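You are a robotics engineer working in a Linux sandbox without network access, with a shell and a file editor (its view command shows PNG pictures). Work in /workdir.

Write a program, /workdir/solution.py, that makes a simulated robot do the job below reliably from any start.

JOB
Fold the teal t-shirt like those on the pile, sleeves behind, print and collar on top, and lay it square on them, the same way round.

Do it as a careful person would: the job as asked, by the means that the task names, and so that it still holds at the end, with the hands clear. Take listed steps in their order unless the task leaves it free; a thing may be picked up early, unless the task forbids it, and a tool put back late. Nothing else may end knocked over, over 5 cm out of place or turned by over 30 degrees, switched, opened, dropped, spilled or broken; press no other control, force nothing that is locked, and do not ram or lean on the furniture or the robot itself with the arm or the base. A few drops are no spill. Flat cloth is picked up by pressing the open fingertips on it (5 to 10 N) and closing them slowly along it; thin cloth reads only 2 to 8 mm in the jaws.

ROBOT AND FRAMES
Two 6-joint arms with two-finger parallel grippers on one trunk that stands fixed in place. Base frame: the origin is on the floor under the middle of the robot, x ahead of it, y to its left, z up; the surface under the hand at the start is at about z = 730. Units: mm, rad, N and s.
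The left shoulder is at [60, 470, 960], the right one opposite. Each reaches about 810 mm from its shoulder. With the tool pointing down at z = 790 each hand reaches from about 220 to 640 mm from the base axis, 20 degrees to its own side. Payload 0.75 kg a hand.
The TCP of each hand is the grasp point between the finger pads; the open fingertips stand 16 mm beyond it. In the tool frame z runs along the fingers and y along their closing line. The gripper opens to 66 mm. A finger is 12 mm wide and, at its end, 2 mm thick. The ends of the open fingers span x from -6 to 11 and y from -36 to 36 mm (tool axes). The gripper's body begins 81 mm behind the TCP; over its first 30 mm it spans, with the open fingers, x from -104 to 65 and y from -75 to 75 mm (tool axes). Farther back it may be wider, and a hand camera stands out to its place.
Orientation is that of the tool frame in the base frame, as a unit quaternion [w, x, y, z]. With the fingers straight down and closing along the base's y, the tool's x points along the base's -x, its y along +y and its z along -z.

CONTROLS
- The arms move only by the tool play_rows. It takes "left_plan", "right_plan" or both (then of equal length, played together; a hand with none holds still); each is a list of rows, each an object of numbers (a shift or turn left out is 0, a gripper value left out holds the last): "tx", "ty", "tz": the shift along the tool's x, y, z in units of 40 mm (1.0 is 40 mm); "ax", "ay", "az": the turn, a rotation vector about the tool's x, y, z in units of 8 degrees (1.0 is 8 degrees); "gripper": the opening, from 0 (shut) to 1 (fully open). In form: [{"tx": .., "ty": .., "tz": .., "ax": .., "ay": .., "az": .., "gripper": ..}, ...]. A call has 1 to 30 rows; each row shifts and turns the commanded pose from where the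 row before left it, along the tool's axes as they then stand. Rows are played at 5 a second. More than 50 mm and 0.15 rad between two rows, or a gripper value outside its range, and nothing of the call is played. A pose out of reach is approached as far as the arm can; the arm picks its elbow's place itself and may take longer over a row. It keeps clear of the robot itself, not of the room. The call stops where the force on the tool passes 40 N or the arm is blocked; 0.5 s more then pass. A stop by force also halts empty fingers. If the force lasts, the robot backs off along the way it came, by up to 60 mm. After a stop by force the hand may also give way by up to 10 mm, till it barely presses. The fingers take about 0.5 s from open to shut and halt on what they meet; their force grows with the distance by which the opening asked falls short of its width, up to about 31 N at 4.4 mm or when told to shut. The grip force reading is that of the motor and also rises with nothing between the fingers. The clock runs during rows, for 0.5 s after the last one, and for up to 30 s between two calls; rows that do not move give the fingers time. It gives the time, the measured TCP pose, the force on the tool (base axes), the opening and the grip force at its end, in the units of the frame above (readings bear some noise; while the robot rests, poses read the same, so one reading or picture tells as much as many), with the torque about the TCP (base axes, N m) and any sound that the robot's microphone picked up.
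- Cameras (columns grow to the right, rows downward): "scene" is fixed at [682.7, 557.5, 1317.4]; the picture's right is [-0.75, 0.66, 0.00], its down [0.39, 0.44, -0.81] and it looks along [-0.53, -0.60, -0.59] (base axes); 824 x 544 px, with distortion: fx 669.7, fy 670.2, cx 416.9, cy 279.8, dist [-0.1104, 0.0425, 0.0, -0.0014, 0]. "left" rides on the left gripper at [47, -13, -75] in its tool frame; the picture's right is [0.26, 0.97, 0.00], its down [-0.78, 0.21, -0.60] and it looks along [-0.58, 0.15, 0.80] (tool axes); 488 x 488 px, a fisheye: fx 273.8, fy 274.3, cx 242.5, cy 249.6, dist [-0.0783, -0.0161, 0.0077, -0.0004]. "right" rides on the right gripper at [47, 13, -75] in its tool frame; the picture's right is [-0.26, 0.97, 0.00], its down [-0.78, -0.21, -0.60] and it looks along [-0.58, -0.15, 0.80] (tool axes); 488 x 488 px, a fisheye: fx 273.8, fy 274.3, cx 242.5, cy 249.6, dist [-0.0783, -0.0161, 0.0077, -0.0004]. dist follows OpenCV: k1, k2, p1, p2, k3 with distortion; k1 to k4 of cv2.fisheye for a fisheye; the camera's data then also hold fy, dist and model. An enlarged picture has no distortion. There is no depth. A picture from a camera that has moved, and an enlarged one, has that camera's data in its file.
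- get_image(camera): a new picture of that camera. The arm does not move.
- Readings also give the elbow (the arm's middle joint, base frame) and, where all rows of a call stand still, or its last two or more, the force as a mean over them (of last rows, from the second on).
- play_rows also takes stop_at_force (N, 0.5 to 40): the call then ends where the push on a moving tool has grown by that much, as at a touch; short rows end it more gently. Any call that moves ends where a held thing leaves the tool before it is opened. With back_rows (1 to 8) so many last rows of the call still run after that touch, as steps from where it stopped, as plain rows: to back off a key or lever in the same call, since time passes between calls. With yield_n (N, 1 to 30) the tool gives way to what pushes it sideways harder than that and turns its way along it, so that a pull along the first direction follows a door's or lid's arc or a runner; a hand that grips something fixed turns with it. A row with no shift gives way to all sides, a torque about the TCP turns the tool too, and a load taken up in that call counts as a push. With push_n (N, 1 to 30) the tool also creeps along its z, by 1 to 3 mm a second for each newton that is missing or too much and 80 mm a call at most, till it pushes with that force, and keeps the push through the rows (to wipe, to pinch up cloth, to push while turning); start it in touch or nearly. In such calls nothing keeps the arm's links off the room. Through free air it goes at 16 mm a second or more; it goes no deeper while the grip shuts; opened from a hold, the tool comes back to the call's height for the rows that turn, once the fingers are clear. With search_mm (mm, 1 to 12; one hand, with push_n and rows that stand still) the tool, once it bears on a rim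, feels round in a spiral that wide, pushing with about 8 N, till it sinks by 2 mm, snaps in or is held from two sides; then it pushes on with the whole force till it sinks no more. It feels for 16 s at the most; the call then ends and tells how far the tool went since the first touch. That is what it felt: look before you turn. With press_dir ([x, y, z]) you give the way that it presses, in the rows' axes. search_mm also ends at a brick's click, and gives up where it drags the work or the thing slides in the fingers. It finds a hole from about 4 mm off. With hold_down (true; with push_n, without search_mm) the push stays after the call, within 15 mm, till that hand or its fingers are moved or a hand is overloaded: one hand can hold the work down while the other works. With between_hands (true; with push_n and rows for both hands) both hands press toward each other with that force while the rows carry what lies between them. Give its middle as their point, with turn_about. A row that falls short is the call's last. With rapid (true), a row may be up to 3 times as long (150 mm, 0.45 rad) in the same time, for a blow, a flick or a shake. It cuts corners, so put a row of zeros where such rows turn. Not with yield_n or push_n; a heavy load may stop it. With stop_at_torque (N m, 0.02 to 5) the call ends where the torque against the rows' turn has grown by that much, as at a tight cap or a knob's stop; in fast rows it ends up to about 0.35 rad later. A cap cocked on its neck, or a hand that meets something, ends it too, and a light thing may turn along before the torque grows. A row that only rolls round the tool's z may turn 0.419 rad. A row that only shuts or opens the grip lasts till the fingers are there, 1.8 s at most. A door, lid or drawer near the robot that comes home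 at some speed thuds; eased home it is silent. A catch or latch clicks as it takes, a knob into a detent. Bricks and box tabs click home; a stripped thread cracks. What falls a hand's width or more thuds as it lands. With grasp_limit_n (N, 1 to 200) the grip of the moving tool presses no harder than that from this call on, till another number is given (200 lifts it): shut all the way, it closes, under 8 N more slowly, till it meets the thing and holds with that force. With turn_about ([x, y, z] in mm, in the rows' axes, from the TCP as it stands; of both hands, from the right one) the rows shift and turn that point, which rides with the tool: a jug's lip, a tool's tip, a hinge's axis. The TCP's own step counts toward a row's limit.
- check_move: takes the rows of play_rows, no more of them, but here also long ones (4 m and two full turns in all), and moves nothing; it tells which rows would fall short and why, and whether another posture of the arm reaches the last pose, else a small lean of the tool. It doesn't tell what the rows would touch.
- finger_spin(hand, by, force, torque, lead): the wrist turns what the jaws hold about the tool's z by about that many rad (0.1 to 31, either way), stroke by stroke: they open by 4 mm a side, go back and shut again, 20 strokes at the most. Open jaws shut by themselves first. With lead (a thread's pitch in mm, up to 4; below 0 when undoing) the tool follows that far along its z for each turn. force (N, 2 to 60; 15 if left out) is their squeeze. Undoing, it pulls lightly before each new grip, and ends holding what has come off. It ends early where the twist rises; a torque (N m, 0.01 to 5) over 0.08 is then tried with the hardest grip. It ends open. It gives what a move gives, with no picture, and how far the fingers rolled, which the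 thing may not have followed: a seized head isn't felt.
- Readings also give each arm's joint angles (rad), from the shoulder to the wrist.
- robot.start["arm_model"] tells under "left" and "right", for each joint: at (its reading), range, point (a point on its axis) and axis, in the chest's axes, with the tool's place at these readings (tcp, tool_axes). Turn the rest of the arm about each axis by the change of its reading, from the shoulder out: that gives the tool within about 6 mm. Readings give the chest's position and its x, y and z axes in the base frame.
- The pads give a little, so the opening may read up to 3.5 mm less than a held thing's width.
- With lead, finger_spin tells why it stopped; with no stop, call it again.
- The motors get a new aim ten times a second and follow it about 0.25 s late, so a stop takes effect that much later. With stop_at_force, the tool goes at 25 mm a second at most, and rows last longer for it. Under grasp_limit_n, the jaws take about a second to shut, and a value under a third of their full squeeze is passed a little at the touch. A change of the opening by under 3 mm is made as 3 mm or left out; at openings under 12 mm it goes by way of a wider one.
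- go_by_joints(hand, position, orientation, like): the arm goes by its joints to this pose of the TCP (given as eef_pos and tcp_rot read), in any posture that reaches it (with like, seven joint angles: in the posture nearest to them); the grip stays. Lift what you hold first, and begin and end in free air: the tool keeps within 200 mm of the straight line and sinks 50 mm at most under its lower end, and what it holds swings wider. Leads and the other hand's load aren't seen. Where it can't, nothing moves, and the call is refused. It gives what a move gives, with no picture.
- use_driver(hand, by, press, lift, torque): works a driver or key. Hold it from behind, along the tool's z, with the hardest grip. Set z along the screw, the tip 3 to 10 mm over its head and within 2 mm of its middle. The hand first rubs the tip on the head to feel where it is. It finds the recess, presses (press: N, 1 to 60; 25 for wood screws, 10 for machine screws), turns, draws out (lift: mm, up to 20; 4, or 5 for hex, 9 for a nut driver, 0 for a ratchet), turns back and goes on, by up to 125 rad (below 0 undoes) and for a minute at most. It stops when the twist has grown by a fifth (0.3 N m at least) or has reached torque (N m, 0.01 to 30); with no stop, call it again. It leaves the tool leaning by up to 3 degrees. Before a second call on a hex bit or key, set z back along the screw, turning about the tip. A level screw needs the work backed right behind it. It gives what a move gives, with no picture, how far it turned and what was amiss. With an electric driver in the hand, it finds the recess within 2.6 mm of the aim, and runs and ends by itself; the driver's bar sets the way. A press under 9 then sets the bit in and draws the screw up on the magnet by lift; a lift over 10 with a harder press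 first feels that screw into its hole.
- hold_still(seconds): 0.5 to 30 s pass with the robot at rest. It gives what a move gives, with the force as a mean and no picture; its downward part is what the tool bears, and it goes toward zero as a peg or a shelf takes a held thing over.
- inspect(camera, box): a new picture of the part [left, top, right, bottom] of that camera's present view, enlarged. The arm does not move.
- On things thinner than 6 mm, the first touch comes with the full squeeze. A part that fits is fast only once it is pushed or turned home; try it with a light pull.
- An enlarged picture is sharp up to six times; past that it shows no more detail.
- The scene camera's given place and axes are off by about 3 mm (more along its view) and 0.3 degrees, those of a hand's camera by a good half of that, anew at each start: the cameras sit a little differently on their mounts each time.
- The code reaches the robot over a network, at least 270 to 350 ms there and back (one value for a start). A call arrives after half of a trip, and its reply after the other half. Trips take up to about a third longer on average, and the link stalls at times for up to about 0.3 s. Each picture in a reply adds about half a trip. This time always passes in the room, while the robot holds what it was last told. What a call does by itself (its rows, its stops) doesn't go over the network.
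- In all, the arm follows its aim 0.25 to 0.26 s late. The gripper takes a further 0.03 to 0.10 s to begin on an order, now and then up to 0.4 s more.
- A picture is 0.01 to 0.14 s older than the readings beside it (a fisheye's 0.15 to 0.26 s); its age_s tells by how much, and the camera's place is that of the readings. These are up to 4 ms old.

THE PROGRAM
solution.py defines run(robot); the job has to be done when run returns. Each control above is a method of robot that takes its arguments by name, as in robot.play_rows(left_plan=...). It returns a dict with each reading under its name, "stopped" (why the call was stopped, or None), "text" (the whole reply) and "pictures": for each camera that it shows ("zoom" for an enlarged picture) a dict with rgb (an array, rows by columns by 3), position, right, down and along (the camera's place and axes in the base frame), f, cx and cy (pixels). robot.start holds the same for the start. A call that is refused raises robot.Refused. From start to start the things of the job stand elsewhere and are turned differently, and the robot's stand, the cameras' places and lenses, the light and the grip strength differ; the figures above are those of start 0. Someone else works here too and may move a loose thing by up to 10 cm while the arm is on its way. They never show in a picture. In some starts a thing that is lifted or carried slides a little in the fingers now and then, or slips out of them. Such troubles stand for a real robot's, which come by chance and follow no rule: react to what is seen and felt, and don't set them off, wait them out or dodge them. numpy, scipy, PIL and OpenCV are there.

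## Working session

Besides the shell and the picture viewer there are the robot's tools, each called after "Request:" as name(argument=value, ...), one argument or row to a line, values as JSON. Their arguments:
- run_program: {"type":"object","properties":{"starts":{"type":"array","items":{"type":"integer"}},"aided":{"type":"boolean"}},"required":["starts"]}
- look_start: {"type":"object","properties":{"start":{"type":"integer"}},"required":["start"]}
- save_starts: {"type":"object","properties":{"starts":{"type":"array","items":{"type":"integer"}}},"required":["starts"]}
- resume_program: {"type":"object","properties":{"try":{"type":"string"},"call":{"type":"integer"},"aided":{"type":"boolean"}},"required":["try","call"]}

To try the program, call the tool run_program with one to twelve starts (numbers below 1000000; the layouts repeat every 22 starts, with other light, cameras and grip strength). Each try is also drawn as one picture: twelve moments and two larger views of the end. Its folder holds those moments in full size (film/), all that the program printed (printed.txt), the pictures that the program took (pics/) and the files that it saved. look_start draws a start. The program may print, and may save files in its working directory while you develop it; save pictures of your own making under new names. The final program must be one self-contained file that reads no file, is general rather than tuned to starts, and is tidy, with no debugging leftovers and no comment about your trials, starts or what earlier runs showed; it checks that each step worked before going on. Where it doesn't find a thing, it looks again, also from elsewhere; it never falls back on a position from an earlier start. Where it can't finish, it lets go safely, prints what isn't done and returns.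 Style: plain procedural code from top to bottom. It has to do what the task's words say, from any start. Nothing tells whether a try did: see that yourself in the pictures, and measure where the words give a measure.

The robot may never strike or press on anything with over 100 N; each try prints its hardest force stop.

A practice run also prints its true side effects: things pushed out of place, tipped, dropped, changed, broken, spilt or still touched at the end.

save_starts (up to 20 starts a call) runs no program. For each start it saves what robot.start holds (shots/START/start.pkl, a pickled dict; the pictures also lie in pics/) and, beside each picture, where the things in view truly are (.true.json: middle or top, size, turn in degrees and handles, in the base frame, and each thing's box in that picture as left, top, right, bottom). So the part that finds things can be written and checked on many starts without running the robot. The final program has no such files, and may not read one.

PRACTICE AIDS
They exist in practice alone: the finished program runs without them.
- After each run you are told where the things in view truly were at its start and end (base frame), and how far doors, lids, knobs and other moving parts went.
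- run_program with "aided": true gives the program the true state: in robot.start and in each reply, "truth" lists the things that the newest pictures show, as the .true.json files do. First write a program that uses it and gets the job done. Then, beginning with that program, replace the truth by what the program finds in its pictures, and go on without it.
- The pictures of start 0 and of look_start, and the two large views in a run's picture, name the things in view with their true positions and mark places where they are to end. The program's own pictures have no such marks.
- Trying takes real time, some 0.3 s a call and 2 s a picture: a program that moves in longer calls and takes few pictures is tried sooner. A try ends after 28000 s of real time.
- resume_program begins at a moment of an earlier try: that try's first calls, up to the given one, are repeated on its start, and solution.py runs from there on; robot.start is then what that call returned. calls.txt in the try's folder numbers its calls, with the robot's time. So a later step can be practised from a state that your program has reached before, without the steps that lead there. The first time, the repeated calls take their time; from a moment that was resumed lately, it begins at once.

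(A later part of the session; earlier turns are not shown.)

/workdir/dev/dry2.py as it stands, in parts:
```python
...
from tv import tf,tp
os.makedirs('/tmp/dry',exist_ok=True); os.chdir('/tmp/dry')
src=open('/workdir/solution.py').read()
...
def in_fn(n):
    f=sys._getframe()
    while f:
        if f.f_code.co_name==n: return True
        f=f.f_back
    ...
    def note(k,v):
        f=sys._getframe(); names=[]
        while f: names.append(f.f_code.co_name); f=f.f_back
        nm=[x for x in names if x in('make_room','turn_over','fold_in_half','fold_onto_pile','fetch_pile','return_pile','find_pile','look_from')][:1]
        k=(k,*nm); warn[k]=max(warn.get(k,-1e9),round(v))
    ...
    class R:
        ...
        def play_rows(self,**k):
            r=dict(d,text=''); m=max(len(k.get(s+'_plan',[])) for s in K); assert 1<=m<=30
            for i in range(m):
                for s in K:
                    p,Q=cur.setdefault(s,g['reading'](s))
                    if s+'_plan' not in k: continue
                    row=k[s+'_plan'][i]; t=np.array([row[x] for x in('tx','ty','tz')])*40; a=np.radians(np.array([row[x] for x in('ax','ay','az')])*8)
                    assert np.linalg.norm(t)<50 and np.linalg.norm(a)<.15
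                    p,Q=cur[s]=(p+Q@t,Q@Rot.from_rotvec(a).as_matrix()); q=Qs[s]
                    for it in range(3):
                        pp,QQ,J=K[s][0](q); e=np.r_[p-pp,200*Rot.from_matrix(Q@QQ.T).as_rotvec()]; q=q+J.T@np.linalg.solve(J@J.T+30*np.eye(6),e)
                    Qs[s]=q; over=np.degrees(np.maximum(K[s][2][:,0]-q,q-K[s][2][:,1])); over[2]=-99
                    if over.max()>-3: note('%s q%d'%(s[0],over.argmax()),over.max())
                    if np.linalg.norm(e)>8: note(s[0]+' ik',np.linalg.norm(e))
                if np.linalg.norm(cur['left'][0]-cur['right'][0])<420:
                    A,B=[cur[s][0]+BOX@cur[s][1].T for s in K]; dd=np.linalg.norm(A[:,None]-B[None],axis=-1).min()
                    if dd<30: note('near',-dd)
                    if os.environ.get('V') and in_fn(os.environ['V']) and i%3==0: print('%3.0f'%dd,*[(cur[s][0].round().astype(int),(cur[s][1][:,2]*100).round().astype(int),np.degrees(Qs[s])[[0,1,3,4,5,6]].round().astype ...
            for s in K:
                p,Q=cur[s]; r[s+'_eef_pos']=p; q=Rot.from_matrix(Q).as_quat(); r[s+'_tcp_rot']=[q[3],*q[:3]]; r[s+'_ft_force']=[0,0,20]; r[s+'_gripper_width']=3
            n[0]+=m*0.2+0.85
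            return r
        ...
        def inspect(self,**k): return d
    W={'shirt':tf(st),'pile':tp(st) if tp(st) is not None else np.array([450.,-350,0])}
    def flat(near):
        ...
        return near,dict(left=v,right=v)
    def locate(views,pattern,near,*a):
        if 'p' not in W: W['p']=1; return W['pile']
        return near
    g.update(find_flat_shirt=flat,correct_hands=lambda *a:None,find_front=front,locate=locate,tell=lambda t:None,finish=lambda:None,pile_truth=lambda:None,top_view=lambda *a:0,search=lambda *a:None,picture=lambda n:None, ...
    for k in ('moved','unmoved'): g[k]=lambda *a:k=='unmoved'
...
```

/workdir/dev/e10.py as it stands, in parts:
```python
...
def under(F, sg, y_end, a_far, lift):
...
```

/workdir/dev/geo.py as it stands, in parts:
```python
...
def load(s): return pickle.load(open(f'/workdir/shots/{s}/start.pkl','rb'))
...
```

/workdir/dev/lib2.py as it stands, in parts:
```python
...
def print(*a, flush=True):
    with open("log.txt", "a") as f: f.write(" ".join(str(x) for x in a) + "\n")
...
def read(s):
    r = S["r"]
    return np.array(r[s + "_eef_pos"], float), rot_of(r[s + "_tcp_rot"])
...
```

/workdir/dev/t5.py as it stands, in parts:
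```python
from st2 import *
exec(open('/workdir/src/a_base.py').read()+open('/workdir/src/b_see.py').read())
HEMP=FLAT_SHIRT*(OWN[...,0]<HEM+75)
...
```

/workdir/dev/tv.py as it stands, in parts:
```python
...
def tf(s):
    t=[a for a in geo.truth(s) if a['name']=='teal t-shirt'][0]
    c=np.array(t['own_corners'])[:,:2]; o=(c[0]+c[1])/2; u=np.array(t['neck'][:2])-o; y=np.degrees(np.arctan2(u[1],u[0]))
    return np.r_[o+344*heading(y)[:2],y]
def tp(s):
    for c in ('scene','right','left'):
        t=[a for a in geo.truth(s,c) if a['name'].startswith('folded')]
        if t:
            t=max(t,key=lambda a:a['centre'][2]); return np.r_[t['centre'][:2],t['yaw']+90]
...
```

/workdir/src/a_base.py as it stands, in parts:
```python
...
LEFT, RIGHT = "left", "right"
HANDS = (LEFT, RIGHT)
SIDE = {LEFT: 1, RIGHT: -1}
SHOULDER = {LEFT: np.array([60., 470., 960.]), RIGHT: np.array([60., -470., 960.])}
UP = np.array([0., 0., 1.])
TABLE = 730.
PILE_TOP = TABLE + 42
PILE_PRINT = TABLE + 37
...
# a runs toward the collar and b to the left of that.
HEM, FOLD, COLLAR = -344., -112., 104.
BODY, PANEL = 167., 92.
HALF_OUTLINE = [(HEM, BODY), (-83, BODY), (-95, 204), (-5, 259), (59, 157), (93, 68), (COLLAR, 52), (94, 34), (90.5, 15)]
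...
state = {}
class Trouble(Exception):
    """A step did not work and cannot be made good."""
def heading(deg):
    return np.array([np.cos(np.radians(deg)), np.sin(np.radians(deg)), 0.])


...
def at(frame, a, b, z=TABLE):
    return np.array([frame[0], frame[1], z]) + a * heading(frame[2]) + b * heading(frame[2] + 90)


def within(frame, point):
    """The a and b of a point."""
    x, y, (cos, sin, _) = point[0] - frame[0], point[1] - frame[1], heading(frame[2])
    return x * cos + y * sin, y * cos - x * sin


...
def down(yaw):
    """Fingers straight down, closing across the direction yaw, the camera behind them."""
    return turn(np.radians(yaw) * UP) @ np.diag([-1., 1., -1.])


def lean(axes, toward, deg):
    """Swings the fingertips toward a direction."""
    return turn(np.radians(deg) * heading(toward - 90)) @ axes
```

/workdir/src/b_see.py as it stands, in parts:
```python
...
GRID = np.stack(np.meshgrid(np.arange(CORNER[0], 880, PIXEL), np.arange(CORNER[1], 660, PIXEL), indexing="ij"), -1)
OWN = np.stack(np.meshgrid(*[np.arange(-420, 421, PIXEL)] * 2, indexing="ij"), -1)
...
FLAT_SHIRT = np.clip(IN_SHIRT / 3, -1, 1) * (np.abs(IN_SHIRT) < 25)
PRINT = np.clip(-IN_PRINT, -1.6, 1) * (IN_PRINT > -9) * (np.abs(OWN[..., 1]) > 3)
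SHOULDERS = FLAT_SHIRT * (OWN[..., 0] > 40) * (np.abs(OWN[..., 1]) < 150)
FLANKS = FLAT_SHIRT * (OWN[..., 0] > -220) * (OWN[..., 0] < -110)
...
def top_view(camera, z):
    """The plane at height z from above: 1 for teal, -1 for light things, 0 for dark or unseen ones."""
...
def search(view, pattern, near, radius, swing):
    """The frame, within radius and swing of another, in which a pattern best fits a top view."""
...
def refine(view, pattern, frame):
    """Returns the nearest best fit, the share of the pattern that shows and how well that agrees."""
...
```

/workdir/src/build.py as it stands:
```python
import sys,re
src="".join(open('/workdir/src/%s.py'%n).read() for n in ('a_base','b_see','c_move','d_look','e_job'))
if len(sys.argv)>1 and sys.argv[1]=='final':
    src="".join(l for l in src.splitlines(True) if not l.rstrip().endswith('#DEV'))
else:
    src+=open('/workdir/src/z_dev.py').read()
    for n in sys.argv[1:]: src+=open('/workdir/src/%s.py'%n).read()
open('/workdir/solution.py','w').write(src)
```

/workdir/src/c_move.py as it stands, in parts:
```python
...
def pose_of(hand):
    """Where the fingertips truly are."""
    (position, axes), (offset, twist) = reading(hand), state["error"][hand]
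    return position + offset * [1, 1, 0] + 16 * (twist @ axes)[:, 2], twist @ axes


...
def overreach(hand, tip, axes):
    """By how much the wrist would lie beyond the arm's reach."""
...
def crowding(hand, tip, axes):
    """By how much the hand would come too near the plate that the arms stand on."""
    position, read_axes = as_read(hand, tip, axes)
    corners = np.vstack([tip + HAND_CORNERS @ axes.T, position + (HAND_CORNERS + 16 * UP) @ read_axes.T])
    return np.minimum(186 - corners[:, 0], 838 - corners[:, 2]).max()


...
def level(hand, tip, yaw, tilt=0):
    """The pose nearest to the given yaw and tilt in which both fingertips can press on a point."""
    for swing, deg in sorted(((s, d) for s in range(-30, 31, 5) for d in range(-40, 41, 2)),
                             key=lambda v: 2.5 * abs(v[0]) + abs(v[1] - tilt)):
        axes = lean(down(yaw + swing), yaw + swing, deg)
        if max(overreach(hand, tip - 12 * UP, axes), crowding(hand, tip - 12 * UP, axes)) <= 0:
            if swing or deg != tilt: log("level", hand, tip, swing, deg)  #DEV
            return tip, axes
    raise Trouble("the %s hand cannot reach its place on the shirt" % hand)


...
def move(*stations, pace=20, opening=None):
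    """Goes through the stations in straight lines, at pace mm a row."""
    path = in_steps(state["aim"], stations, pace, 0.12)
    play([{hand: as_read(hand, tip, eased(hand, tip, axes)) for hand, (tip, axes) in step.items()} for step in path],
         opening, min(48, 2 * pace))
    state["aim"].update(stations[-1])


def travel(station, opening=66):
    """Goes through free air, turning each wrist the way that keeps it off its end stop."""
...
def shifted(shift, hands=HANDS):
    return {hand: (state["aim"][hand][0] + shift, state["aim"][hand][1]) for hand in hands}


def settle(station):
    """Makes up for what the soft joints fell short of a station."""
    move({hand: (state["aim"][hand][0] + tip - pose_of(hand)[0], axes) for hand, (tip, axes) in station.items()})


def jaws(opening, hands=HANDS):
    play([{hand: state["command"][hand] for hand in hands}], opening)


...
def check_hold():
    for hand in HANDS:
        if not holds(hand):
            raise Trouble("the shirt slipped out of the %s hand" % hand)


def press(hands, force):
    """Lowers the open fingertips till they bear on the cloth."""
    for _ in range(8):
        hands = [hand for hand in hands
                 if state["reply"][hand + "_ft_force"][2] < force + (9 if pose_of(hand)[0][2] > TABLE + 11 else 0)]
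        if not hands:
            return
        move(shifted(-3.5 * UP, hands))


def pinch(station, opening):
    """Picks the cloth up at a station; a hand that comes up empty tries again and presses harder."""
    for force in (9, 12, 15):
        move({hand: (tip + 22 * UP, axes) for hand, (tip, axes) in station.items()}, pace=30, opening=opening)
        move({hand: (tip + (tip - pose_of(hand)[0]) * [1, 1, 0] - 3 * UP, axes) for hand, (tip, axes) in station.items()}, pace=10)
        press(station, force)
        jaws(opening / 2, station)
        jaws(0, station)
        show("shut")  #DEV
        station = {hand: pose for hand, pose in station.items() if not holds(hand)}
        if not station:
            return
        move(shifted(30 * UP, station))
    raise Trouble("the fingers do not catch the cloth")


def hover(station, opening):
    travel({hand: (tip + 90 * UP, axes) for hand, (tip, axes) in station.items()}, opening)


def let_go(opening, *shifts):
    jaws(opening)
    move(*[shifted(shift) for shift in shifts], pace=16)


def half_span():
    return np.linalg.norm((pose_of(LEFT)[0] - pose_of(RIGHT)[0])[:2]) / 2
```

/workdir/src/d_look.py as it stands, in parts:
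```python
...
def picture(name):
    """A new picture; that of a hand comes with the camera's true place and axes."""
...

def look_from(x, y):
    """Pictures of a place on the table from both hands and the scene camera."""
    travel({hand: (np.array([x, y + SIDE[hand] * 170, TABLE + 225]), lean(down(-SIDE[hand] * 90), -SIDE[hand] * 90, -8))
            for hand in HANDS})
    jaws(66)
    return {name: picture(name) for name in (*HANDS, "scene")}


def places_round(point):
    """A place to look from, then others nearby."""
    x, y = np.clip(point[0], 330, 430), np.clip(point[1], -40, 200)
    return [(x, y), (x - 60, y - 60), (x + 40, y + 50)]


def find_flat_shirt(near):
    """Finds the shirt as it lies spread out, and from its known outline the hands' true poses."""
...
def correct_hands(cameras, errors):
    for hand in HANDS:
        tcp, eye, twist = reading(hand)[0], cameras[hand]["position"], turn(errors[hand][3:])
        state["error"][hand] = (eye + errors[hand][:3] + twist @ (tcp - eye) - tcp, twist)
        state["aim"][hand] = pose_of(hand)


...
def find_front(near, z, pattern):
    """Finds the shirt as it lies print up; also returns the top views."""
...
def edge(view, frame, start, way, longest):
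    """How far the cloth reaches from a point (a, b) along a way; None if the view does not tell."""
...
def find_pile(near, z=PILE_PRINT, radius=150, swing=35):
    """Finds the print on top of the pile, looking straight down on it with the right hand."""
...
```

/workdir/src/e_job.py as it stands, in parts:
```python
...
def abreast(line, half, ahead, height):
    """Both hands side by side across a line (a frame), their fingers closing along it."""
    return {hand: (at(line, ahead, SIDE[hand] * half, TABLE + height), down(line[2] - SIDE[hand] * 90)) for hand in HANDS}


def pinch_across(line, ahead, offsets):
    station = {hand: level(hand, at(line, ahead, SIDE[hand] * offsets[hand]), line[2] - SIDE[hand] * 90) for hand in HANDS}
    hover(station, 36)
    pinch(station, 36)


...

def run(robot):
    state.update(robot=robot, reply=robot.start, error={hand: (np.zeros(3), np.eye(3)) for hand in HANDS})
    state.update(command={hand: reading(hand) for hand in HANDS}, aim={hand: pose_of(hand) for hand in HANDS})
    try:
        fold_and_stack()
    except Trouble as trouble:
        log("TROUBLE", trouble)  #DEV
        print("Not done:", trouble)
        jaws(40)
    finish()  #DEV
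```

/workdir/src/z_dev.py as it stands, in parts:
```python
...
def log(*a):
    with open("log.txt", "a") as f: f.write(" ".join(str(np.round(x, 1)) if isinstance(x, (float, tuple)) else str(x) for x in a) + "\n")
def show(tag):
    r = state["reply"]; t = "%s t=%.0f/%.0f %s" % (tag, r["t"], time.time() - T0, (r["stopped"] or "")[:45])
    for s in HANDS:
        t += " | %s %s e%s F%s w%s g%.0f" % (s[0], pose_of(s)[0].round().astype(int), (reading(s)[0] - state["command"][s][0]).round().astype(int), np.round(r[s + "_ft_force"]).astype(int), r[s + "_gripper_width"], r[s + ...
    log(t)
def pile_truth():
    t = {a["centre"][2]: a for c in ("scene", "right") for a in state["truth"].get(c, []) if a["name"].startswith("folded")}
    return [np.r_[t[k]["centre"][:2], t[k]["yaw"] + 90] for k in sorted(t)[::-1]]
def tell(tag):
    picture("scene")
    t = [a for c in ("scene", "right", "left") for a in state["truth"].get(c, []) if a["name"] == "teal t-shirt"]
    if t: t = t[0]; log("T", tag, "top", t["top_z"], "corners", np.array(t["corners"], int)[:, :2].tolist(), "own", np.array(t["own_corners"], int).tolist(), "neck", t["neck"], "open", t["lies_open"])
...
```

View /workdir/pics/m.png

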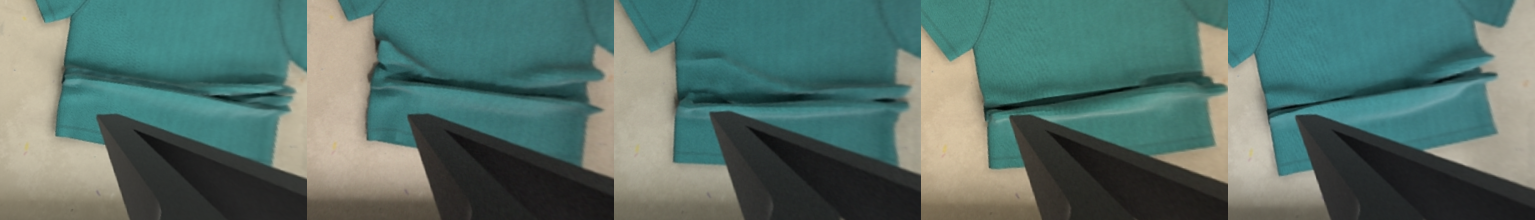

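```bash
cd /workdir/src; cp -r /workdir/src /workdir/dev/src_016; python3 - <<'E'
import re
def sub(f,a,b,n=1):
    s=open(f).read(); assert a in s,(f,a); open(f,'w').write(s.replace(a,b) if n==0 else s.replace(a,b,n))
sub('a_base.py','HEM, FOLD, COLLAR = -344., -112., 104.\nBODY, PANEL = 167., 92.','HEM, FOLD, COLLAR = -344., -115., 104.\nBODY, CREASE = 167., 104.')
sub('b_see.py','SHOULDERS = FLAT','HEM_END = FLAT_SHIRT * (OWN[..., 0] < HEM + 75)\nSHOULDERS = FLAT')
sub('c_move.py','crowding(hand, tip - 12 * UP, axes)) <= 0:','crowding(hand, tip - 12 * UP, axes)) <= 3:')
sub('c_move.py','''    move({hand: (state["aim"][hand][0] + tip - pose_of(hand)[0], axes) for hand, (tip, axes) in station.items()})
''','''    lag = {hand: tip - pose_of(hand)[0] for hand, (tip, axes) in station.items()}
    if len(station) == 2:
        span = station[LEFT][0] - station[RIGHT][0]
        stretch = max((lag[LEFT] - lag[RIGHT]) @ span / (2 * span @ span), 0) * span
        lag = {hand: lag[hand] - SIDE[hand] * stretch for hand in HANDS}
    move({hand: (state["aim"][hand][0] + lag[hand], axes) for hand, (tip, axes) in station.items()})
''')
sub('c_move.py','fell short of a station."""','fell short of a station, but does not stretch what the hands hold."""')
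s=open('c_move.py').read()
i,j=s.index('def press('),s.index('def pinch(')
s=s[:i]+'''def press(station, force):
    """Lowers the open fingertips till they bear on the cloth; higher up, a force is more likely the joints' friction."""
    for _ in range(8):
        miss = {hand: tip - pose_of(hand)[0] for hand, (tip, axes) in station.items()}
        log("   press", {h[0]: (-m.round(), state["reply"][h + "_ft_force"][2]) for h, m in miss.items()})  #DEV
        station = {hand: pose for hand, pose in station.items()
                   if state["reply"][hand + "_ft_force"][2] < force + (9 if miss[hand][2] < -11 else 0)}
        if not station:
            return
        move({hand: shifted(miss[hand] * [0.6, 0.6, 0] - 3.5 * UP)[hand] for hand in station})


'''+s[j:]
open('c_move.py','w').write(s)

sub('d_look.py','''def places_round(point):
    """A place to look from, then others nearby."""
    x, y = np.clip(point[0], 330, 430)''','''def places_round(point):
    """A place to look from, then others nearby."""
    x, y = np.clip(point[0], 280, 430)''')
sub('d_look.py','''def locate(''','''def find_hem(near):
    for place in places_round(at(near, HEM + 20, 0)):
        view = sum(top_view(camera, TABLE + 3) for camera in look_from(*place).values()) / 2
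        frame, seen, fit = refine(view, HEM_END, search(view, HEM_END, near, 140, 25))
        log("hem", at(frame, HEM, -BODY), at(frame, HEM, BODY), round(seen, 2), round(fit, 2))  #DEV
        if seen > 0.45 and fit > 0.85:
            return frame
    raise Trouble("the shirt's hem does not show")


def locate(''')
sub('d_look.py','''def look_from(''','''def scene_view():
    return top_view(picture("scene"), TABLE + 3)


def changed(before):
    """Whether the shirt or the pile has moved since an earlier view of the scene camera."""
    now = scene_view()
    count = [cv2.erode(np.uint8((bare < -0.8) & (cloth > 0.8)), np.ones((4, 4))).sum() for bare, cloth in ((before, now), (now, before))]
    log("changed", count)  #DEV
    return max(count) > 200


def look_from(''')

s=open('e_job.py').read()
i=s.index('def pinch_across(')
s=s[:i]+'''def grips_across(line, ahead, offsets):
    return {hand: level(hand, at(line, ahead, SIDE[hand] * offsets[hand]), line[2] - SIDE[hand] * 90) for hand in HANDS}


def take_hem(shirt):
    """Picks the shirt up by its hem, first drawing that away from the robot if it lies too near."""
    for attempt in range(5):
        before = scene_view()
        lack = 240 - min(at(shirt, HEM, b)[0] for b in (-143, 143))
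        station = grips_across(shirt, HEM + (105 if lack > 0 else 22), dict.fromkeys(HANDS, 143))
        hover(station, 36)
        if attempt > 2 or not changed(before):
            pinch(station, 36)
            if lack <= 0:
                return shirt
            way = (lack + 16) * heading(shirt[2])
            move(shifted(way / 3 + 25 * UP), shifted(way + 18 * UP), pace=10)
            let_go(24, 90 * UP)
            shirt = shirt + way
        shirt = find_hem(shirt)
        tell("dragged")  #DEV
    raise Trouble("the hem stays too near the robot to be picked up")


def turn_over(shirt):
    """Hangs the shirt by its hem and lays it out again print up; returns about where it then lies."""
    half, length = half_span() + 2, COLLAR - HEM - 22
    hem, line = np.array([*at(shirt, HEM, 0)[:2], shirt[2]]), np.array([205., 92., -10.])
    hung = abreast(line, half, 5, length + 25)
    move(abreast(hem, half, 50, 60), abreast((hem + line) / 2, half, 90, 250), hung, pace=28)
    settle(hung)
    show("hung")  #DEV
    check_hold()
    move(abreast(line, half, 55, length - 18), abreast(line, half, 410, 60), abreast(line, half, 455, 14), pace=18)
    show("laid")  #DEV
    check_hold()
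    let_go(26, 15 * heading(line[2]) + 30 * UP, 110 * UP)
    return np.array([*at(line, 150, 0)[:2], line[2] + 180])


def take_middle(shirt):
    """Picks the shirt up near both side seams, half way between collar and hem."""
    for attempt in range(3):
        shirt, views = find_front(shirt, TABLE + 5, PRINT + 0.5 * (SHOULDERS + FLANKS))
        tell("flipped")  #DEV
        before, offsets = scene_view(), {}
        for hand in HANDS:
            reach = edge(views[hand], shirt, (FOLD - 10, -SIDE[hand] * 100), (0, -SIDE[hand]), 80)
            offsets[hand] = 143 if reach is None else np.clip(100 + reach - 23, 110, 145)
        log("offsets", offsets)  #DEV
        station = grips_across(shirt - [0, 0, 180], -FOLD, offsets)
        hover(station, 36)
        if not changed(before):
            break
    pinch(station, 36)


def fold_in_half():
    """Hangs the shirt from its middle and lays it down doubled, print on top; returns about where it then lies."""
    half, length = half_span() + 3, COLLAR - FOLD
    line = np.array([234., 172., 0.])
    lifted = {hand: (pose_of(hand)[0] + [-30, 0, 60], down(-SIDE[hand] * 90)) for hand in HANDS}
    hung = abreast(line, half, 0, length + 30)
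    move(lifted, abreast(line, half, 60, 190), hung, pace=18)
    settle(hung)
    show("hung")  #DEV
    check_hold()
    laid = abreast(line, half, length + 25, 12)
    move(abreast(line, half, 38, length - 12), abreast(line, half, length - 20, 55), laid, pace=15)
    settle(laid)
    show("halved")  #DEV
    check_hold()
    let_go(26, np.array([10, 0, 30]), np.array([10, 0, 110]))
    return np.array([*at(line, COLLAR + 45, 0)[:2], 180])


def find_doubled(near):
    """Finds the doubled shirt; returns its frame, the a of its fold and the points of the table that it covers."""
    shirt, views = find_front(near, TABLE + 14, PRINT + 0.5 * SHOULDERS)
    reach = edge(views[RIGHT] + views[LEFT], shirt, (-70, CREASE), (-1, 0), 110)
    a, b = within(shirt, np.moveaxis(GRID, -1, 0))
    cloth = GRID[(views[RIGHT] > 0.5) & (np.abs(a) < 140) & (np.abs(b) < 275)][::5]
    tell("half"); log("fold", reach, "cloth to y", cloth[:, 1].min())  #DEV
    return shirt, FOLD if reach is None else -70 - reach, cloth


def in_file(line, half, aside, z, swung):
    """Both hands on a line along the shirt, the right one at the collar; swung goes from 0 to 1 as they change places.

    Their bodies have no room side by side, so they lean out of each other's way.
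    """
    right, left, sideways = (np.interp(swung, [0, 0.5, 0.75, 1], leans)
                             for leans in ([30, 20, 12, 0], [0, 12, 16, 16], [0, 0, 20, 35]))
    yaw = line[2]
    return {RIGHT: (at(line, half, aside, z), lean(down(yaw - 180), yaw - 180, right)),
            LEFT: (at(line, -half, aside, z), lean(lean(down(yaw), yaw, left), yaw - 90, sideways))}


def take_side(shirt, pile):
    """Picks the doubled shirt up along the line of one side fold.

    Returns the frames that the middle between the hands has there and is to have on the pile.
    """
    for attempt in range(3):
        pile = find_pile(pile)
        before = scene_view()
        shirt, fold, _ = find_doubled(shirt)
        grips = (COLLAR - 43, min(fold + 16, COLLAR - 203))
        middle, half = np.mean(grips), np.ptp(grips) / 2
        start = np.array([*at(shirt, middle, CREASE)[:2], shirt[2]])
        station = in_file(start, half, 0, TABLE + 7, 0)
        travel({hand: (tip + [0, SIDE[hand] * 120, 170], down(shirt[2] - (180 if hand == RIGHT else 310)))
                for hand, (tip, axes) in station.items()}, 48)
        move({hand: (tip + 90 * UP, axes) for hand, (tip, axes) in station.items()}, pace=30)
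        if not changed(before):
            break
    pinch(station, 48)
    return pile, start, np.array([*at(pile, middle - (fold + COLLAR) / 2 - 4, 0)[:2], pile[2] + 360])


def fold_onto_pile(start, end):
    """Hangs the doubled shirt from that line, swings it round and lays it on the pile with both sides under."""
    half = half_span() + 1
    top = PILE_TOP + 375
    move(*[in_file(start, half, -aside, TABLE + height, 0) for aside, height in ((30, 60), (40, 200), (20, 380))], pace=18)
    show("hung")  #DEV
    check_hold()
    move(*[in_file(start + (end - start) * share, half, 85 * share, top, share) for share in np.linspace(0, 1, 9)[1:]])
    settle(in_file(end, half, 85, top, 1))
    show("turned"); tell("turned")  #DEV
    check_hold()
    move(in_file(end, half, 60, PILE_TOP + 335, 1), in_file(end, half, -100, PILE_TOP + 188, 1), pace=12)
    show("back"); tell("back")  #DEV
    laid = in_file(end, half, 82, PILE_TOP + 16, 1)
    move(in_file(end, half, -92, PILE_TOP + 173, 1), in_file(end, half, 34, PILE_TOP + 58, 1), laid, pace=12)
    settle(laid)
    show("laid"); tell("laid")  #DEV
    check_hold()
    out = heading(end[2] + 90)
    let_go(28, 18 * out + 25 * UP, 30 * out + 130 * UP)
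    move({**shifted(np.array([0, 200, 40]), [LEFT]), **shifted(np.array([0, -100, 40]), [RIGHT])}, pace=40)


# ---------------------------------------------------------------- sliding the pile
# A push is (its heading in the pile's frame, its length, its slant from that heading, the turn that it gives).

def slid(pile, push, share=1.):
    """The pile after a share of a push."""
    face, length, slant, spin = push
    way = length * share * heading(pile[2] + face + slant + spin * share / 2)
    return pile + [way[0], way[1], spin * share]


def stroke(pile, push, tilts):
    """The right hand's poses for a push, each with the first of the tilts that it reaches, or None.

    Both open fingertips push low on the pile's side. The fingers widen upward, so unless the tips
    are tilted toward the pile they meet it earlier.
    """
    face, length, slant, spin = push
    depth, width = (115, 95) if face % 180 == 0 else (95, 115)
    offset = -depth * np.tan(np.radians(slant)) - 110 ** 2 * np.radians(spin) / length
    if abs(offset) > width - 42:
        return None
    poses = []
    for share in [None, *np.linspace(0, 1, 9)]:
        frame = slid(pile, push, share or 0) + [0, 0, face]
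        for tilt in tilts:
            gap = 29 if share is None else max(2, 11 - 0.45 * tilt)
            pose = at(frame, -depth - gap, offset, TABLE + (10 if tilt > 0 else 6)), lean(down(frame[2]), frame[2], tilt)
            if overreach(RIGHT, *pose) <= -3 and crowding(RIGHT, *pose) <= 0:
                poses.append(pose)
                break
        else:
            return None
    return poses


def best_push(pile, faces, steepest, tilts, cost):
    """The push within reach that leaves the pile at the least cost, and its poses."""
    pushes = [(face, length, slant, spin * length / 200) for face in faces for length in range(10, 300, 10)
              for slant in range(-steepest, steepest + 1, 6) for spin in range(-32, 33, 8)]
    for push in sorted(pushes, key=lambda push: cost(slid(pile, push)) + 0.15 * (abs(push[2]) + abs(push[3]))):
        poses = stroke(pile, push, tilts)
        if poses:
            return push, poses
    raise Trouble("the right hand does not reach the pile to push it")


def shove(poses):
    """Comes down beside the pile, pushes and goes up again; tells whether the pile was still there to be pushed."""
    before, (tip, axes) = scene_view(), poses[0]
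    travel({RIGHT: (tip + 150 * UP, axes)})
    if changed(before):
        return False
    move({RIGHT: (tip + 25 * UP, axes)}, pace=30)
    move(*[{RIGHT: pose} for pose in poses], pace=10)
    settle({RIGHT: poses[-1]})
    show("pushed")  #DEV
    back = 12 * poses[-1][1][:, 0] * [1, 1, 0]
    move(shifted(back + 5 * UP, [RIGHT]), shifted(2 * back + 160 * UP, [RIGHT]), pace=25)
    return True


def strain(pile):
    """By how much the pile lies beyond where both hands can lay the shirt on it."""
    def distance(hand, a, b):
        return np.linalg.norm((at(pile, a, b) - SHOULDER[hand])[:2])
    return max(distance(LEFT, -100, -100) - 765, distance(LEFT, -100, 82) - 670,
               distance(RIGHT, 65, 82) - 670, 260 - at(pile, -100, 82)[0])


def fetch_pile(pile, cloth):
    """Pushes the pile to where both hands reach it, clear of the cloth (points on the table)."""
    def cost(frame):
        a, b = within(frame, cloth.T)
        nearness = 125 - b[np.abs(a) < 135].min(initial=999)
        return 5 * max(strain(frame) + 6, 0) + 3 * max(nearness, 0) + 0.2 * frame[1] + 0.5 * abs(frame[0] - 385) + 0.5 * abs(frame[2] + 3)

    for _ in range(4):
        push, poses = best_push(pile, [90], 36, [-19], cost)
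        log("push", push, slid(pile, push), round(strain(slid(pile, push))))  #DEV
        pile = state["pile"] = find_pile(slid(pile, push) if shove(poses) else pile)
        if strain(pile) < 12:
            return pile
    raise Trouble("the pile does not come within reach of both hands")


def return_pile(pile, home, z):
    """Pushes the pile back to its place, stroke by stroke, following it by the print on top at height z."""
    def cost(frame):
        return np.hypot(np.linalg.norm((frame - home)[:2]), 1.5 * (frame[2] - home[2]))

    top = find_pile(pile, z)
    a, b = within(top, pile)
    log("packet", within(pile, top), top[2] - pile[2]); survey(pile, "laid")  #DEV
    for _ in range(7):
        log("return", pile, home, cost(pile))  #DEV
        if cost(pile) < 18:
            break
        push, poses = best_push(pile, [-90, 0, 180], 24, range(26, 9, -2), cost)
        log("stroke", push, cost(slid(pile, push)), [round(np.degrees(np.arccos(-p[1][2, 2]))) for p in poses[::3]])  #DEV
        if cost(slid(pile, push)) > cost(pile) - 6:
            break
        seen = find_pile(slid(top, push) if shove(poses) else top, z)
        pile, top = np.array([*at(seen, a, b)[:2], pile[2] + seen[2] - top[2]]), seen
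    return pile


REST = {hand: (np.array([330., SIDE[hand] * 330., TABLE + 270]), down(-SIDE[hand] * 45)) for hand in HANDS}


def fold_and_stack():
    start = state["robot"].start["pictures"]
    near = search(sum(top_view(camera, TABLE + 3) for camera in start.values()), FLAT_SHIRT, np.array([550., 100., 0.]), 600, 60)
    shirt, cameras, errors = find_flat_shirt(near)
    correct_hands(cameras, errors)
    tell("flat")  #DEV
    take_middle(turn_over(take_hem(shirt)))
    shirt, _, cloth = find_doubled(fold_in_half())
    travel({LEFT: REST[LEFT]})
    home = find_pile(np.array([420., -320., 0.]), radius=260, swing=60)
    pile, start, end = take_side(shirt, fetch_pile(home, cloth))
    fold_onto_pile(start, end)
    travel({LEFT: REST[LEFT]})
    pile = return_pile(pile, home, PILE_PRINT + 32)
    survey(pile, "home"); pat(pile); survey(pile, "patted")  #DEV
    travel(REST)


'''+s[s.index('def run('):]
open('e_job.py','w').write(s)
E
cat >> z_dev.py <<'E'

def survey(p, tag):
    M = np.array([[-0.26, 0.97, 0], [-0.78, -0.21, -0.6], [-0.58, -0.15, 0.8]]); M = Rotation.from_matrix(M).as_matrix()
    R = np.array([-heading(p[2]), heading(p[2] + 90), -UP]).T @ M
    eye = np.r_[p[:2], 1120]; st = {RIGHT: (eye - R @ [47, 13, -91], R)}
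    travel(st); settle(st); jaws(66, [RIGHT])
    r = state["robot"].inspect(camera="right", box=[122, 150, 362, 350]); c = r["pictures"]["zoom"]
    T = r.get("truth", []); state["truth"] = {**state.get("truth", {}), "right": T, "scene": []}
    def ext(t, z):
        l, u, rr, d = t["box"]; k = (1120 - z) / c["f"]
        return np.array([-(rr - c["cx"]), -(l - c["cx"]), u - c["cy"], d - c["cy"]]) * k
    sl = sorted([t for t in T if t["name"].startswith("folded")], key=lambda t: -t["centre"][2]); sh = [t for t in T if t["name"] == "teal t-shirt"]
    if sl and sh:
        s = ext(sl[0], 772); o = np.repeat([s[:2].mean(), s[2:].mean()], 2); t = sh[0]; P = np.r_[sl[0]["centre"][:2], sl[0]["yaw"] + 90]
        log("S", tag, "edges", (ext(t, 792) - o * 0.94).round(), "slab", (s - o).round(), "top", t["top_z"], "neck", within(P, t["neck"]), t["neck"][2], "corners", np.array([within(P, q) for q in t["corners"]]).round().astype(int).tolist(), "pile", pile_truth())
    else: log("S", tag, "no truth", list(r))
def pat(p):
    for a, b in ((-70, 65), (0, 65), (70, 65), (70, -65), (0, -65), (-70, -65), (-90, 0)):
        ax = down(p[2] + (90 if b else 0))
        travel({RIGHT: (at(p, a, b, PILE_TOP + 75), ax)}, 40)
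        move({RIGHT: (at(p, a, b, PILE_TOP + 5), ax)}, pace=12); show("pat")
        move({RIGHT: (at(p, a, b, PILE_TOP + 75), ax)}, pace=20)
E
python3 build.py; cd ../dev; sed -i "s/'make_room','turn_over'/'take_hem','take_side','take_middle','turn_over'/; s/g.update(find_flat_shirt=flat,/g.update(find_hem=lambda n:n,changed=lambda b:False,survey=lambda *a:None,find_flat_shirt=flat,/" dry2.py; nproc; for s in "0 1 2 3" "4 5 6 7" "8 9 10 11" "12 13 14 15" "16 17 18" "19 20 21"; do ( sed "s#/tmp/dry#/tmp/dry${s%% *}#g" dry2.py > /tmp/dry_${s%% *}.py; python3 /tmp/dry_${s%% *}.py $s > /tmp/o_${s%% *}.txt 2>&1 ) & done; wait; cat /tmp/o_{0,4,8,12,16,19}.txt | cut -c1-420
```

```text
2
0 sim 234 cpu 6 {('near', 'take_side'): -8, ('near', 'fold_onto_pile'): -22} ['push [ 90.  130.   36.  -20.8] [ 383.8 -194.8  -18.8] -12', 'stroke [-90.  130.   24.   15.6] 33.9 [20, 26, 26, 26]', 'stroke [ 0.  30.   0.  -1.2] 16.6 [10, 26, 26, 26]']
1 sim 219 cpu 5 {('near', 'take_side'): -8, ('near', 'fold_onto_pile'): -22} ['push [ 90.  160.    6.  -25.6] [ 363.2 -187.6  -10.6] -4', 'stroke [-90.  160.    6.   25.6] 0.0 [24, 26, 26, 26]']
2 sim 217 cpu 6 {('near', 'take_side'): -8, ('near', 'fold_onto_pile'): -22} ['push [ 90.  140.  -18.  -11.2] [ 354.7 -169.3   -6.2] -4', 'stroke [-90.  140.  -18.   11.2] 0.0 [16, 26, 26, 26]']
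3 sim 238 cpu 4 {('near', 'take_side'): -8, ('near', 'fold_onto_pile'): -22} ['push [ 90. 150.  36. -24.] [ 389. -213.  -24.] -5', 'stroke [-90. 150.  24.  18.] 40.2 [20, 26, 26, 26]', 'stroke [ 0.  30.   0.  -2.4] 21.0 [10, 26, 26, 26]', 'stroke [ 0.  10.   0.   1.6] 19.3 [26, 26, 26, 26]']
4 sim 222 cpu 5 {('near', 'take_side'): -8, ('near', 'fold_onto_pile'): -18} ['push [ 90. 150.  36.  -6.] [ 393.  -164.1   -4. ] -4', 'stroke [-90. 150.  24.  18.] 23.9 [20, 26, 26, 26]', 'stroke [ 0.  20.   0.  -3.2] 15.1 [26, 26, 26, 26]']
5 sim 217 cpu 5 {('near', 'take_side'): -8, ('near', 'fold_onto_pile'): -22} ['push [ 90. 130.  -6.   0.] [ 376.5 -186.8  -14. ] -10', 'stroke [-90. 130.  -6.   0.] 0.0 [14, 26, 26, 26]']
6 sim 219 cpu 5 {('near', 'take_side'): -8, ('near', 'fold_onto_pile'): -22} ['push [ 90. 150. -18. -24.] [ 378.6 -189.9  -17. ] -13', 'stroke [-90. 150. -18.  24.] 0.0 [14, 26, 26, 26]']
7 sim 219 cpu 4 {('near', 'take_side'): -8, ('near', 'fold_onto_pile'): -22} ['push [ 90.  180.   12.  -28.8] [ 386.4 -195.9  -20.8] -15', 'stroke [-90.  180.   12.   28.8] 0.0 [18, 26, 26, 26]']
8 sim 215 cpu 9 {('near', 'take_side'): -8, ('near', 'fold_onto_pile'): -22} ['push [ 90. 170.  18.   0.] [ 538.4 -177.1  -29. ] 11', 'stroke [  0. 110. -24.   0.] 126.4 [26, 26, 26, 26]', 'stroke [  0.  10. -24.   0.] 126.5 [26, 26, 26, 26]']
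9 sim 218 cpu 6 {('near', 'take_side'): -8, ('near', 'fold_onto_pile'): -22} ['push [ 90. 150.  18. -24.] [ 389.6 -182.3  -12. ] -6', 'stroke [-90. 150.  18.  24.] 0.0 [20, 26, 26, 26]']
10 sim 236 cpu 5 {('near', 'take_side'): -8, ('near', 'fold_onto_pile'): -22, ('r q4', 'find_pile'): 14, ('r q4',): 10, ('r q6',): 7} ['push [ 90.  180.   36.  -28.8] [ 350.9 -185.3   -9.8] -6', 'stroke [-90.  180.   24.   21.6] 50.0 [26, 26, 26, 26]', 'stroke [ 0. 50. 12.  6.] 5.6 [26, 26, 26, 26]']
11 sim 224 cpu 2 {('near', 'take_side'): -8, ('near', 'fold_onto_pile'): -19, ('r q4', 'return_pile'): -2, ('r q6', 'find_pile'): 73, ('r q6',): 105} ['push [ 90.  210.   36.   -8.4] [ 384.2 -170.5   -6.4] -6', 'stroke [-90.  210.   24.   25.2] 28.4 [22, 26, 26, 26]', 'stroke [ 0.  20.   0.  -3.2] 21.9 [26, 26, 26, 26]', 'stroke [-90.   10.    0.   -1.6] 23.4 [26, 26, 26, 26]']
12 sim 220 cpu 5 {('near', 'take_side'): -8, ('near', 'fold_onto_pile'): -22} ['push [ 90. 100.  24.   0.] [ 385.7 -212.   -25. ] -10', 'stroke [-90. 100.  24.   0.] 0.0 [18, 26, 26, 26]']
13 sim 217 cpu 5 {('near', 'take_side'): -8, ('near', 'fold_onto_pile'): -21} ['push [ 90.  140.   24.  -22.4] [ 370.7 -177.2   -7.4] -5', 'stroke [-90.  140.   24.   16.8] 10.8 [24, 26, 26, 26]']
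14 sim 219 cpu 6 {('near', 'take_side'): -8, ('near', 'fold_onto_pile'): -19} ['push [ 90.  160.    6.  -25.6] [ 371.8 -175.9   -4.6] 0', 'stroke [-90.  160.    6.   25.6] 0.0 [22, 26, 26, 26]']
15 sim 216 cpu 4 {('near', 'take_side'): -8, ('near', 'fold_onto_pile'): -22} ['push [ 90. 100.  18.  -8.] [ 388.  -194.2  -18. ] -9', 'stroke [-90. 100.  18.   8.] 0.0 [18, 26, 26, 26]']
16 sim 219 cpu 6 {('near', 'take_side'): -8, ('near', 'fold_onto_pile'): -18} ['push [ 90. 200. -18. -32.] [ 366.  -137.1    0. ] -6', 'stroke [-90. 200. -18.  32.] 0.0 [10, 26, 26, 26]']
17 sim 227 cpu 6 {('near', 'take_side'): -8, ('near', 'fold_onto_pile'): -22} ['push [ 90. 150.  36. -24.] [ 389. -213.  -24.] -5', 'stroke [-90. 150.  24.  18.] 40.2 [20, 26, 26, 26]', 'stroke [ 0.  30.   0.  -2.4] 21.0 [10, 26, 26, 26]', 'stroke [ 0.  10.   0.   1.6] 19.3 [26, 26, 26, 26]']
18 sim 207 cpu 5 {('near', 'take_side'): -8, ('near', 'fold_onto_pile'): -22} ['push [ 90. 200.  12. -24.] [ 375.4 -183.4  -12. ] -9', 'stroke [-90. 200.  12.  24.] 0.0 [20, 26, 26, 26]']
19 sim 218 cpu 5 {('near', 'take_side'): -8, ('near', 'fold_onto_pile'): -22} ['push [ 90.  160.   24.  -25.6] [ 360.9 -178.7   -9.6] -11', 'stroke [-90.  160.   24.   19.2] 13.1 [24, 26, 26, 26]']
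20 sim 216 cpu 5 {('near', 'take_side'): -8, ('near', 'fold_onto_pile'): -21} ['push [ 90.  130.  -12.  -20.8] [ 361.5 -173.8   -4.8] -5', 'stroke [-90.  130.  -12.   20.8] 0.0 [20, 26, 26, 26]']
21 sim 227 cpu 6 {('near', 'take_side'): -8, ('near', 'fold_onto_pile'): -22} ['push [ 90. 150.  36. -24.] [ 389. -213.  -24.] -5', 'stroke [-90. 150.  24.  18.] 40.2 [20, 26, 26, 26]', 'stroke [ 0.  30.   0.  -2.4] 21.0 [10, 26, 26, 26]', 'stroke [ 0.  10.   0.   1.6] 19.3 [26, 26, 26, 26]']
```

```bash
cd /workdir/src; python3 - <<'E'
def sub(f,a,b):
    s=open(f).read(); assert a in s,(f,a); open(f,'w').write(s.replace(a,b,1))
sub('e_job.py','best_push(pile, [90], 36','best_push(pile, [90, 180], 36')
E
python3 build.py; cd ../dev; python3 - <<'E'
s=open('dry2.py').read()
s=s.replace("W={'shirt':tf(st),'pile':tp(st) if tp(st) is not None else np.array([450.,-350,0])}","W={'shirt':tf(st),'pile':np.array({3:(484,-367,-7),17:(504,-320,1),21:(510,-380,-20)}.get(st,tp(st)),float)}")
s=s.replace("survey=lambda *a:None,","survey=lambda *a:None,pat=lambda *a:None,")
s=s.replace("            for s in K:\n                p,Q=cur[s]; r[","            if os.environ.get('Q') and in_fn(os.environ['Q']): print(cur['right'][0].round(),cur['right'][1][:,2].round(2),np.degrees(Qs['right']).round())\n            for s in K:\n                p,Q=cur[s]; r[")
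s=s.replace("os.makedirs('/tmp/dry',exist_ok=True); os.chdir('/tmp/dry')","D='/tmp/dry'+sys.argv[1]; os.makedirs(D,exist_ok=True); os.chdir(D)")
open('dry2.py','w').write(s)
E
Q=return_pile python3 dry2.py 11 | cut -c1-400;  python3 dry2.py 3 8 10 17 21 | cut -c1-500; python3 -c "
import pickle,numpy as np
d=pickle.load(open('/workdir/shots/0/start.pkl','rb'));print(np.degrees(d['arm_model']['right']['range']).round().tolist())"
```

```text
[ 364. -158. 1010.] [-0.  -0.2 -1. ] [ 49.  21.   0.  72.  -7.  95. -41.]
[ 364. -158. 1010.] [-0.  -0.2 -1. ] [ 49.  21.   0.  72.  -7.  95. -41.]
[331. -34. 905.] [-0.  -0.3 -0.9] [ 61.  53.   0.  37.  -9. 108. 156.]
[331. -34. 780.] [-0.  -0.4 -0.9] [ 61.  62.   0.  43.  -8.  95. 158.]
[ 392. -275.  754.] [ 0.1 -0.4 -0.9] [ 42.  36.   0. 105. -30.  54. 135.]
[ 392. -275.  754.] [ 0.1 -0.4 -0.9] [ 42.  36.   0. 105. -30.  54. 135.]
[ 385. -255.  914.] [ 0.1 -0.4 -0.9] [ 45.  18.   0.  98. -24.  77. 124.]
[ 470. -339. 1010.] [-0.  -0.2 -1. ] [ 22.  17.   0.  78.  -9.  89. -68.]
[ 470. -339. 1010.] [-0.  -0.2 -1. ] [ 22.  17.   0.  78.  -9.  89. -68.]
[ 336. -369.  904.] [ 0.4  0.1 -0.9] [ 21. -17.   0. 144.  -2.  27.   3.]
[ 336. -369.  779.] [ 0.4  0.1 -0.9] [ 21.  11.   0. 151.   6.  -8.  -4.]
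[ 380. -347.  754.] [ 0.4  0.1 -0.9] [ 23.  21.   0. 141.  23.  -8. -16.]
[ 380. -347.  754.] [ 0.4  0.1 -0.9] [ 23.  21.   0. 141.  23.  -8. -16.]
[ 360. -353.  914.] [ 0.4  0.1 -0.9] [  24.  -13.    0.  138.  173.  -30. -167.]
[ 489. -333. 1010.] [-0.  -0.2 -1. ] [  22.   21.    0.   72.  171.  -91. -248.]
[ 489. -333. 1010.] [-0.  -0.2 -1. ] [  22.   21.    0.   72.  171.  -91. -248.]
11 sim 186 cpu 2 {('near', 'take_side'): -8, ('near', 'fold_onto_pile'): -19, ('r q4', 'return_pile'): -2, ('r q6', 'find_pile'): 73, ('r q6',): 67} ['push [ 90.  210.   36.   -8.4] [ 384.2 -170.5   -6.4] -6', 'stroke [-90.  210.   24.   25.2] 28.4 [22, 26, 26, 26]', 'stroke [ 0.  20.   0.  -3.2] 21.9 [26, 26, 26, 26]', 'stroke [-90.   10.    0.   -1.6] 23.4 [26, 26, 26, 26]']
3 sim 181 cpu 2 {('near', 'take_side'): -8, ('near', 'fold_onto_pile'): -20} ['push [ 90. 220.  36.   0.] [ 377.3 -174.6   -7. ] -5', 'stroke [-90.  220.   24.   17.6] 29.1 [22, 26, 26, 26]', 'stroke [ 0.  20.   0.  -3.2] 23.5 [26, 26, 26, 26]']
8 sim 177 cpu 2 {('near', 'take_side'): -8, ('near', 'fold_onto_pile'): -22} ['push [180. 180. -18.   0.] [ 383.2 -212.4  -29. ] -20', 'stroke [  0. 180. -18.   0.] 0.0 [12, 26, 26, 26]']
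10 sim 198 cpu 2 {('near', 'take_side'): -8, ('near', 'fold_onto_pile'): -22, ('r q4', 'find_pile'): 14, ('r q4',): 12} ['push [ 90.  180.   36.  -28.8] [ 350.9 -185.3   -9.8] -6', 'stroke [-90.  180.   24.   21.6] 50.0 [26, 26, 26, 26]', 'stroke [ 0. 50. 12.  6.] 5.6 [26, 26, 26, 26]']
17 sim 174 cpu 3 {('near', 'take_side'): -8, ('near', 'fold_onto_pile'): -22, ('r q6', 'return_pile'): 3} ['push [180.  210.   -6.  -33.6] [ 309.  -242.   -32.6] -9', 'stroke [-90.   90.   24.   10.8] 203.3 [26, 26, 26, 26]', 'stroke [-90.   10.   24.    1.2] 203.3 [26, 26, 26, 26]']
21 sim 168 cpu 2 {('near', 'take_side'): -8, ('near', 'fold_onto_pile'): -22} ['push [180.  190.  -12.  -22.8] [ 372.  -249.5  -42.8] -9', 'stroke [  0.  190.  -12.   15.2] 17.0 [10, 26, 26, 26]']
[[-175.0, 175.0], [-104.0, 70.0], [0.0, 0.0], [2.0, 178.0], [-175.0, 175.0], [-105.0, 126.0], [-175.0, 175.0]]
```

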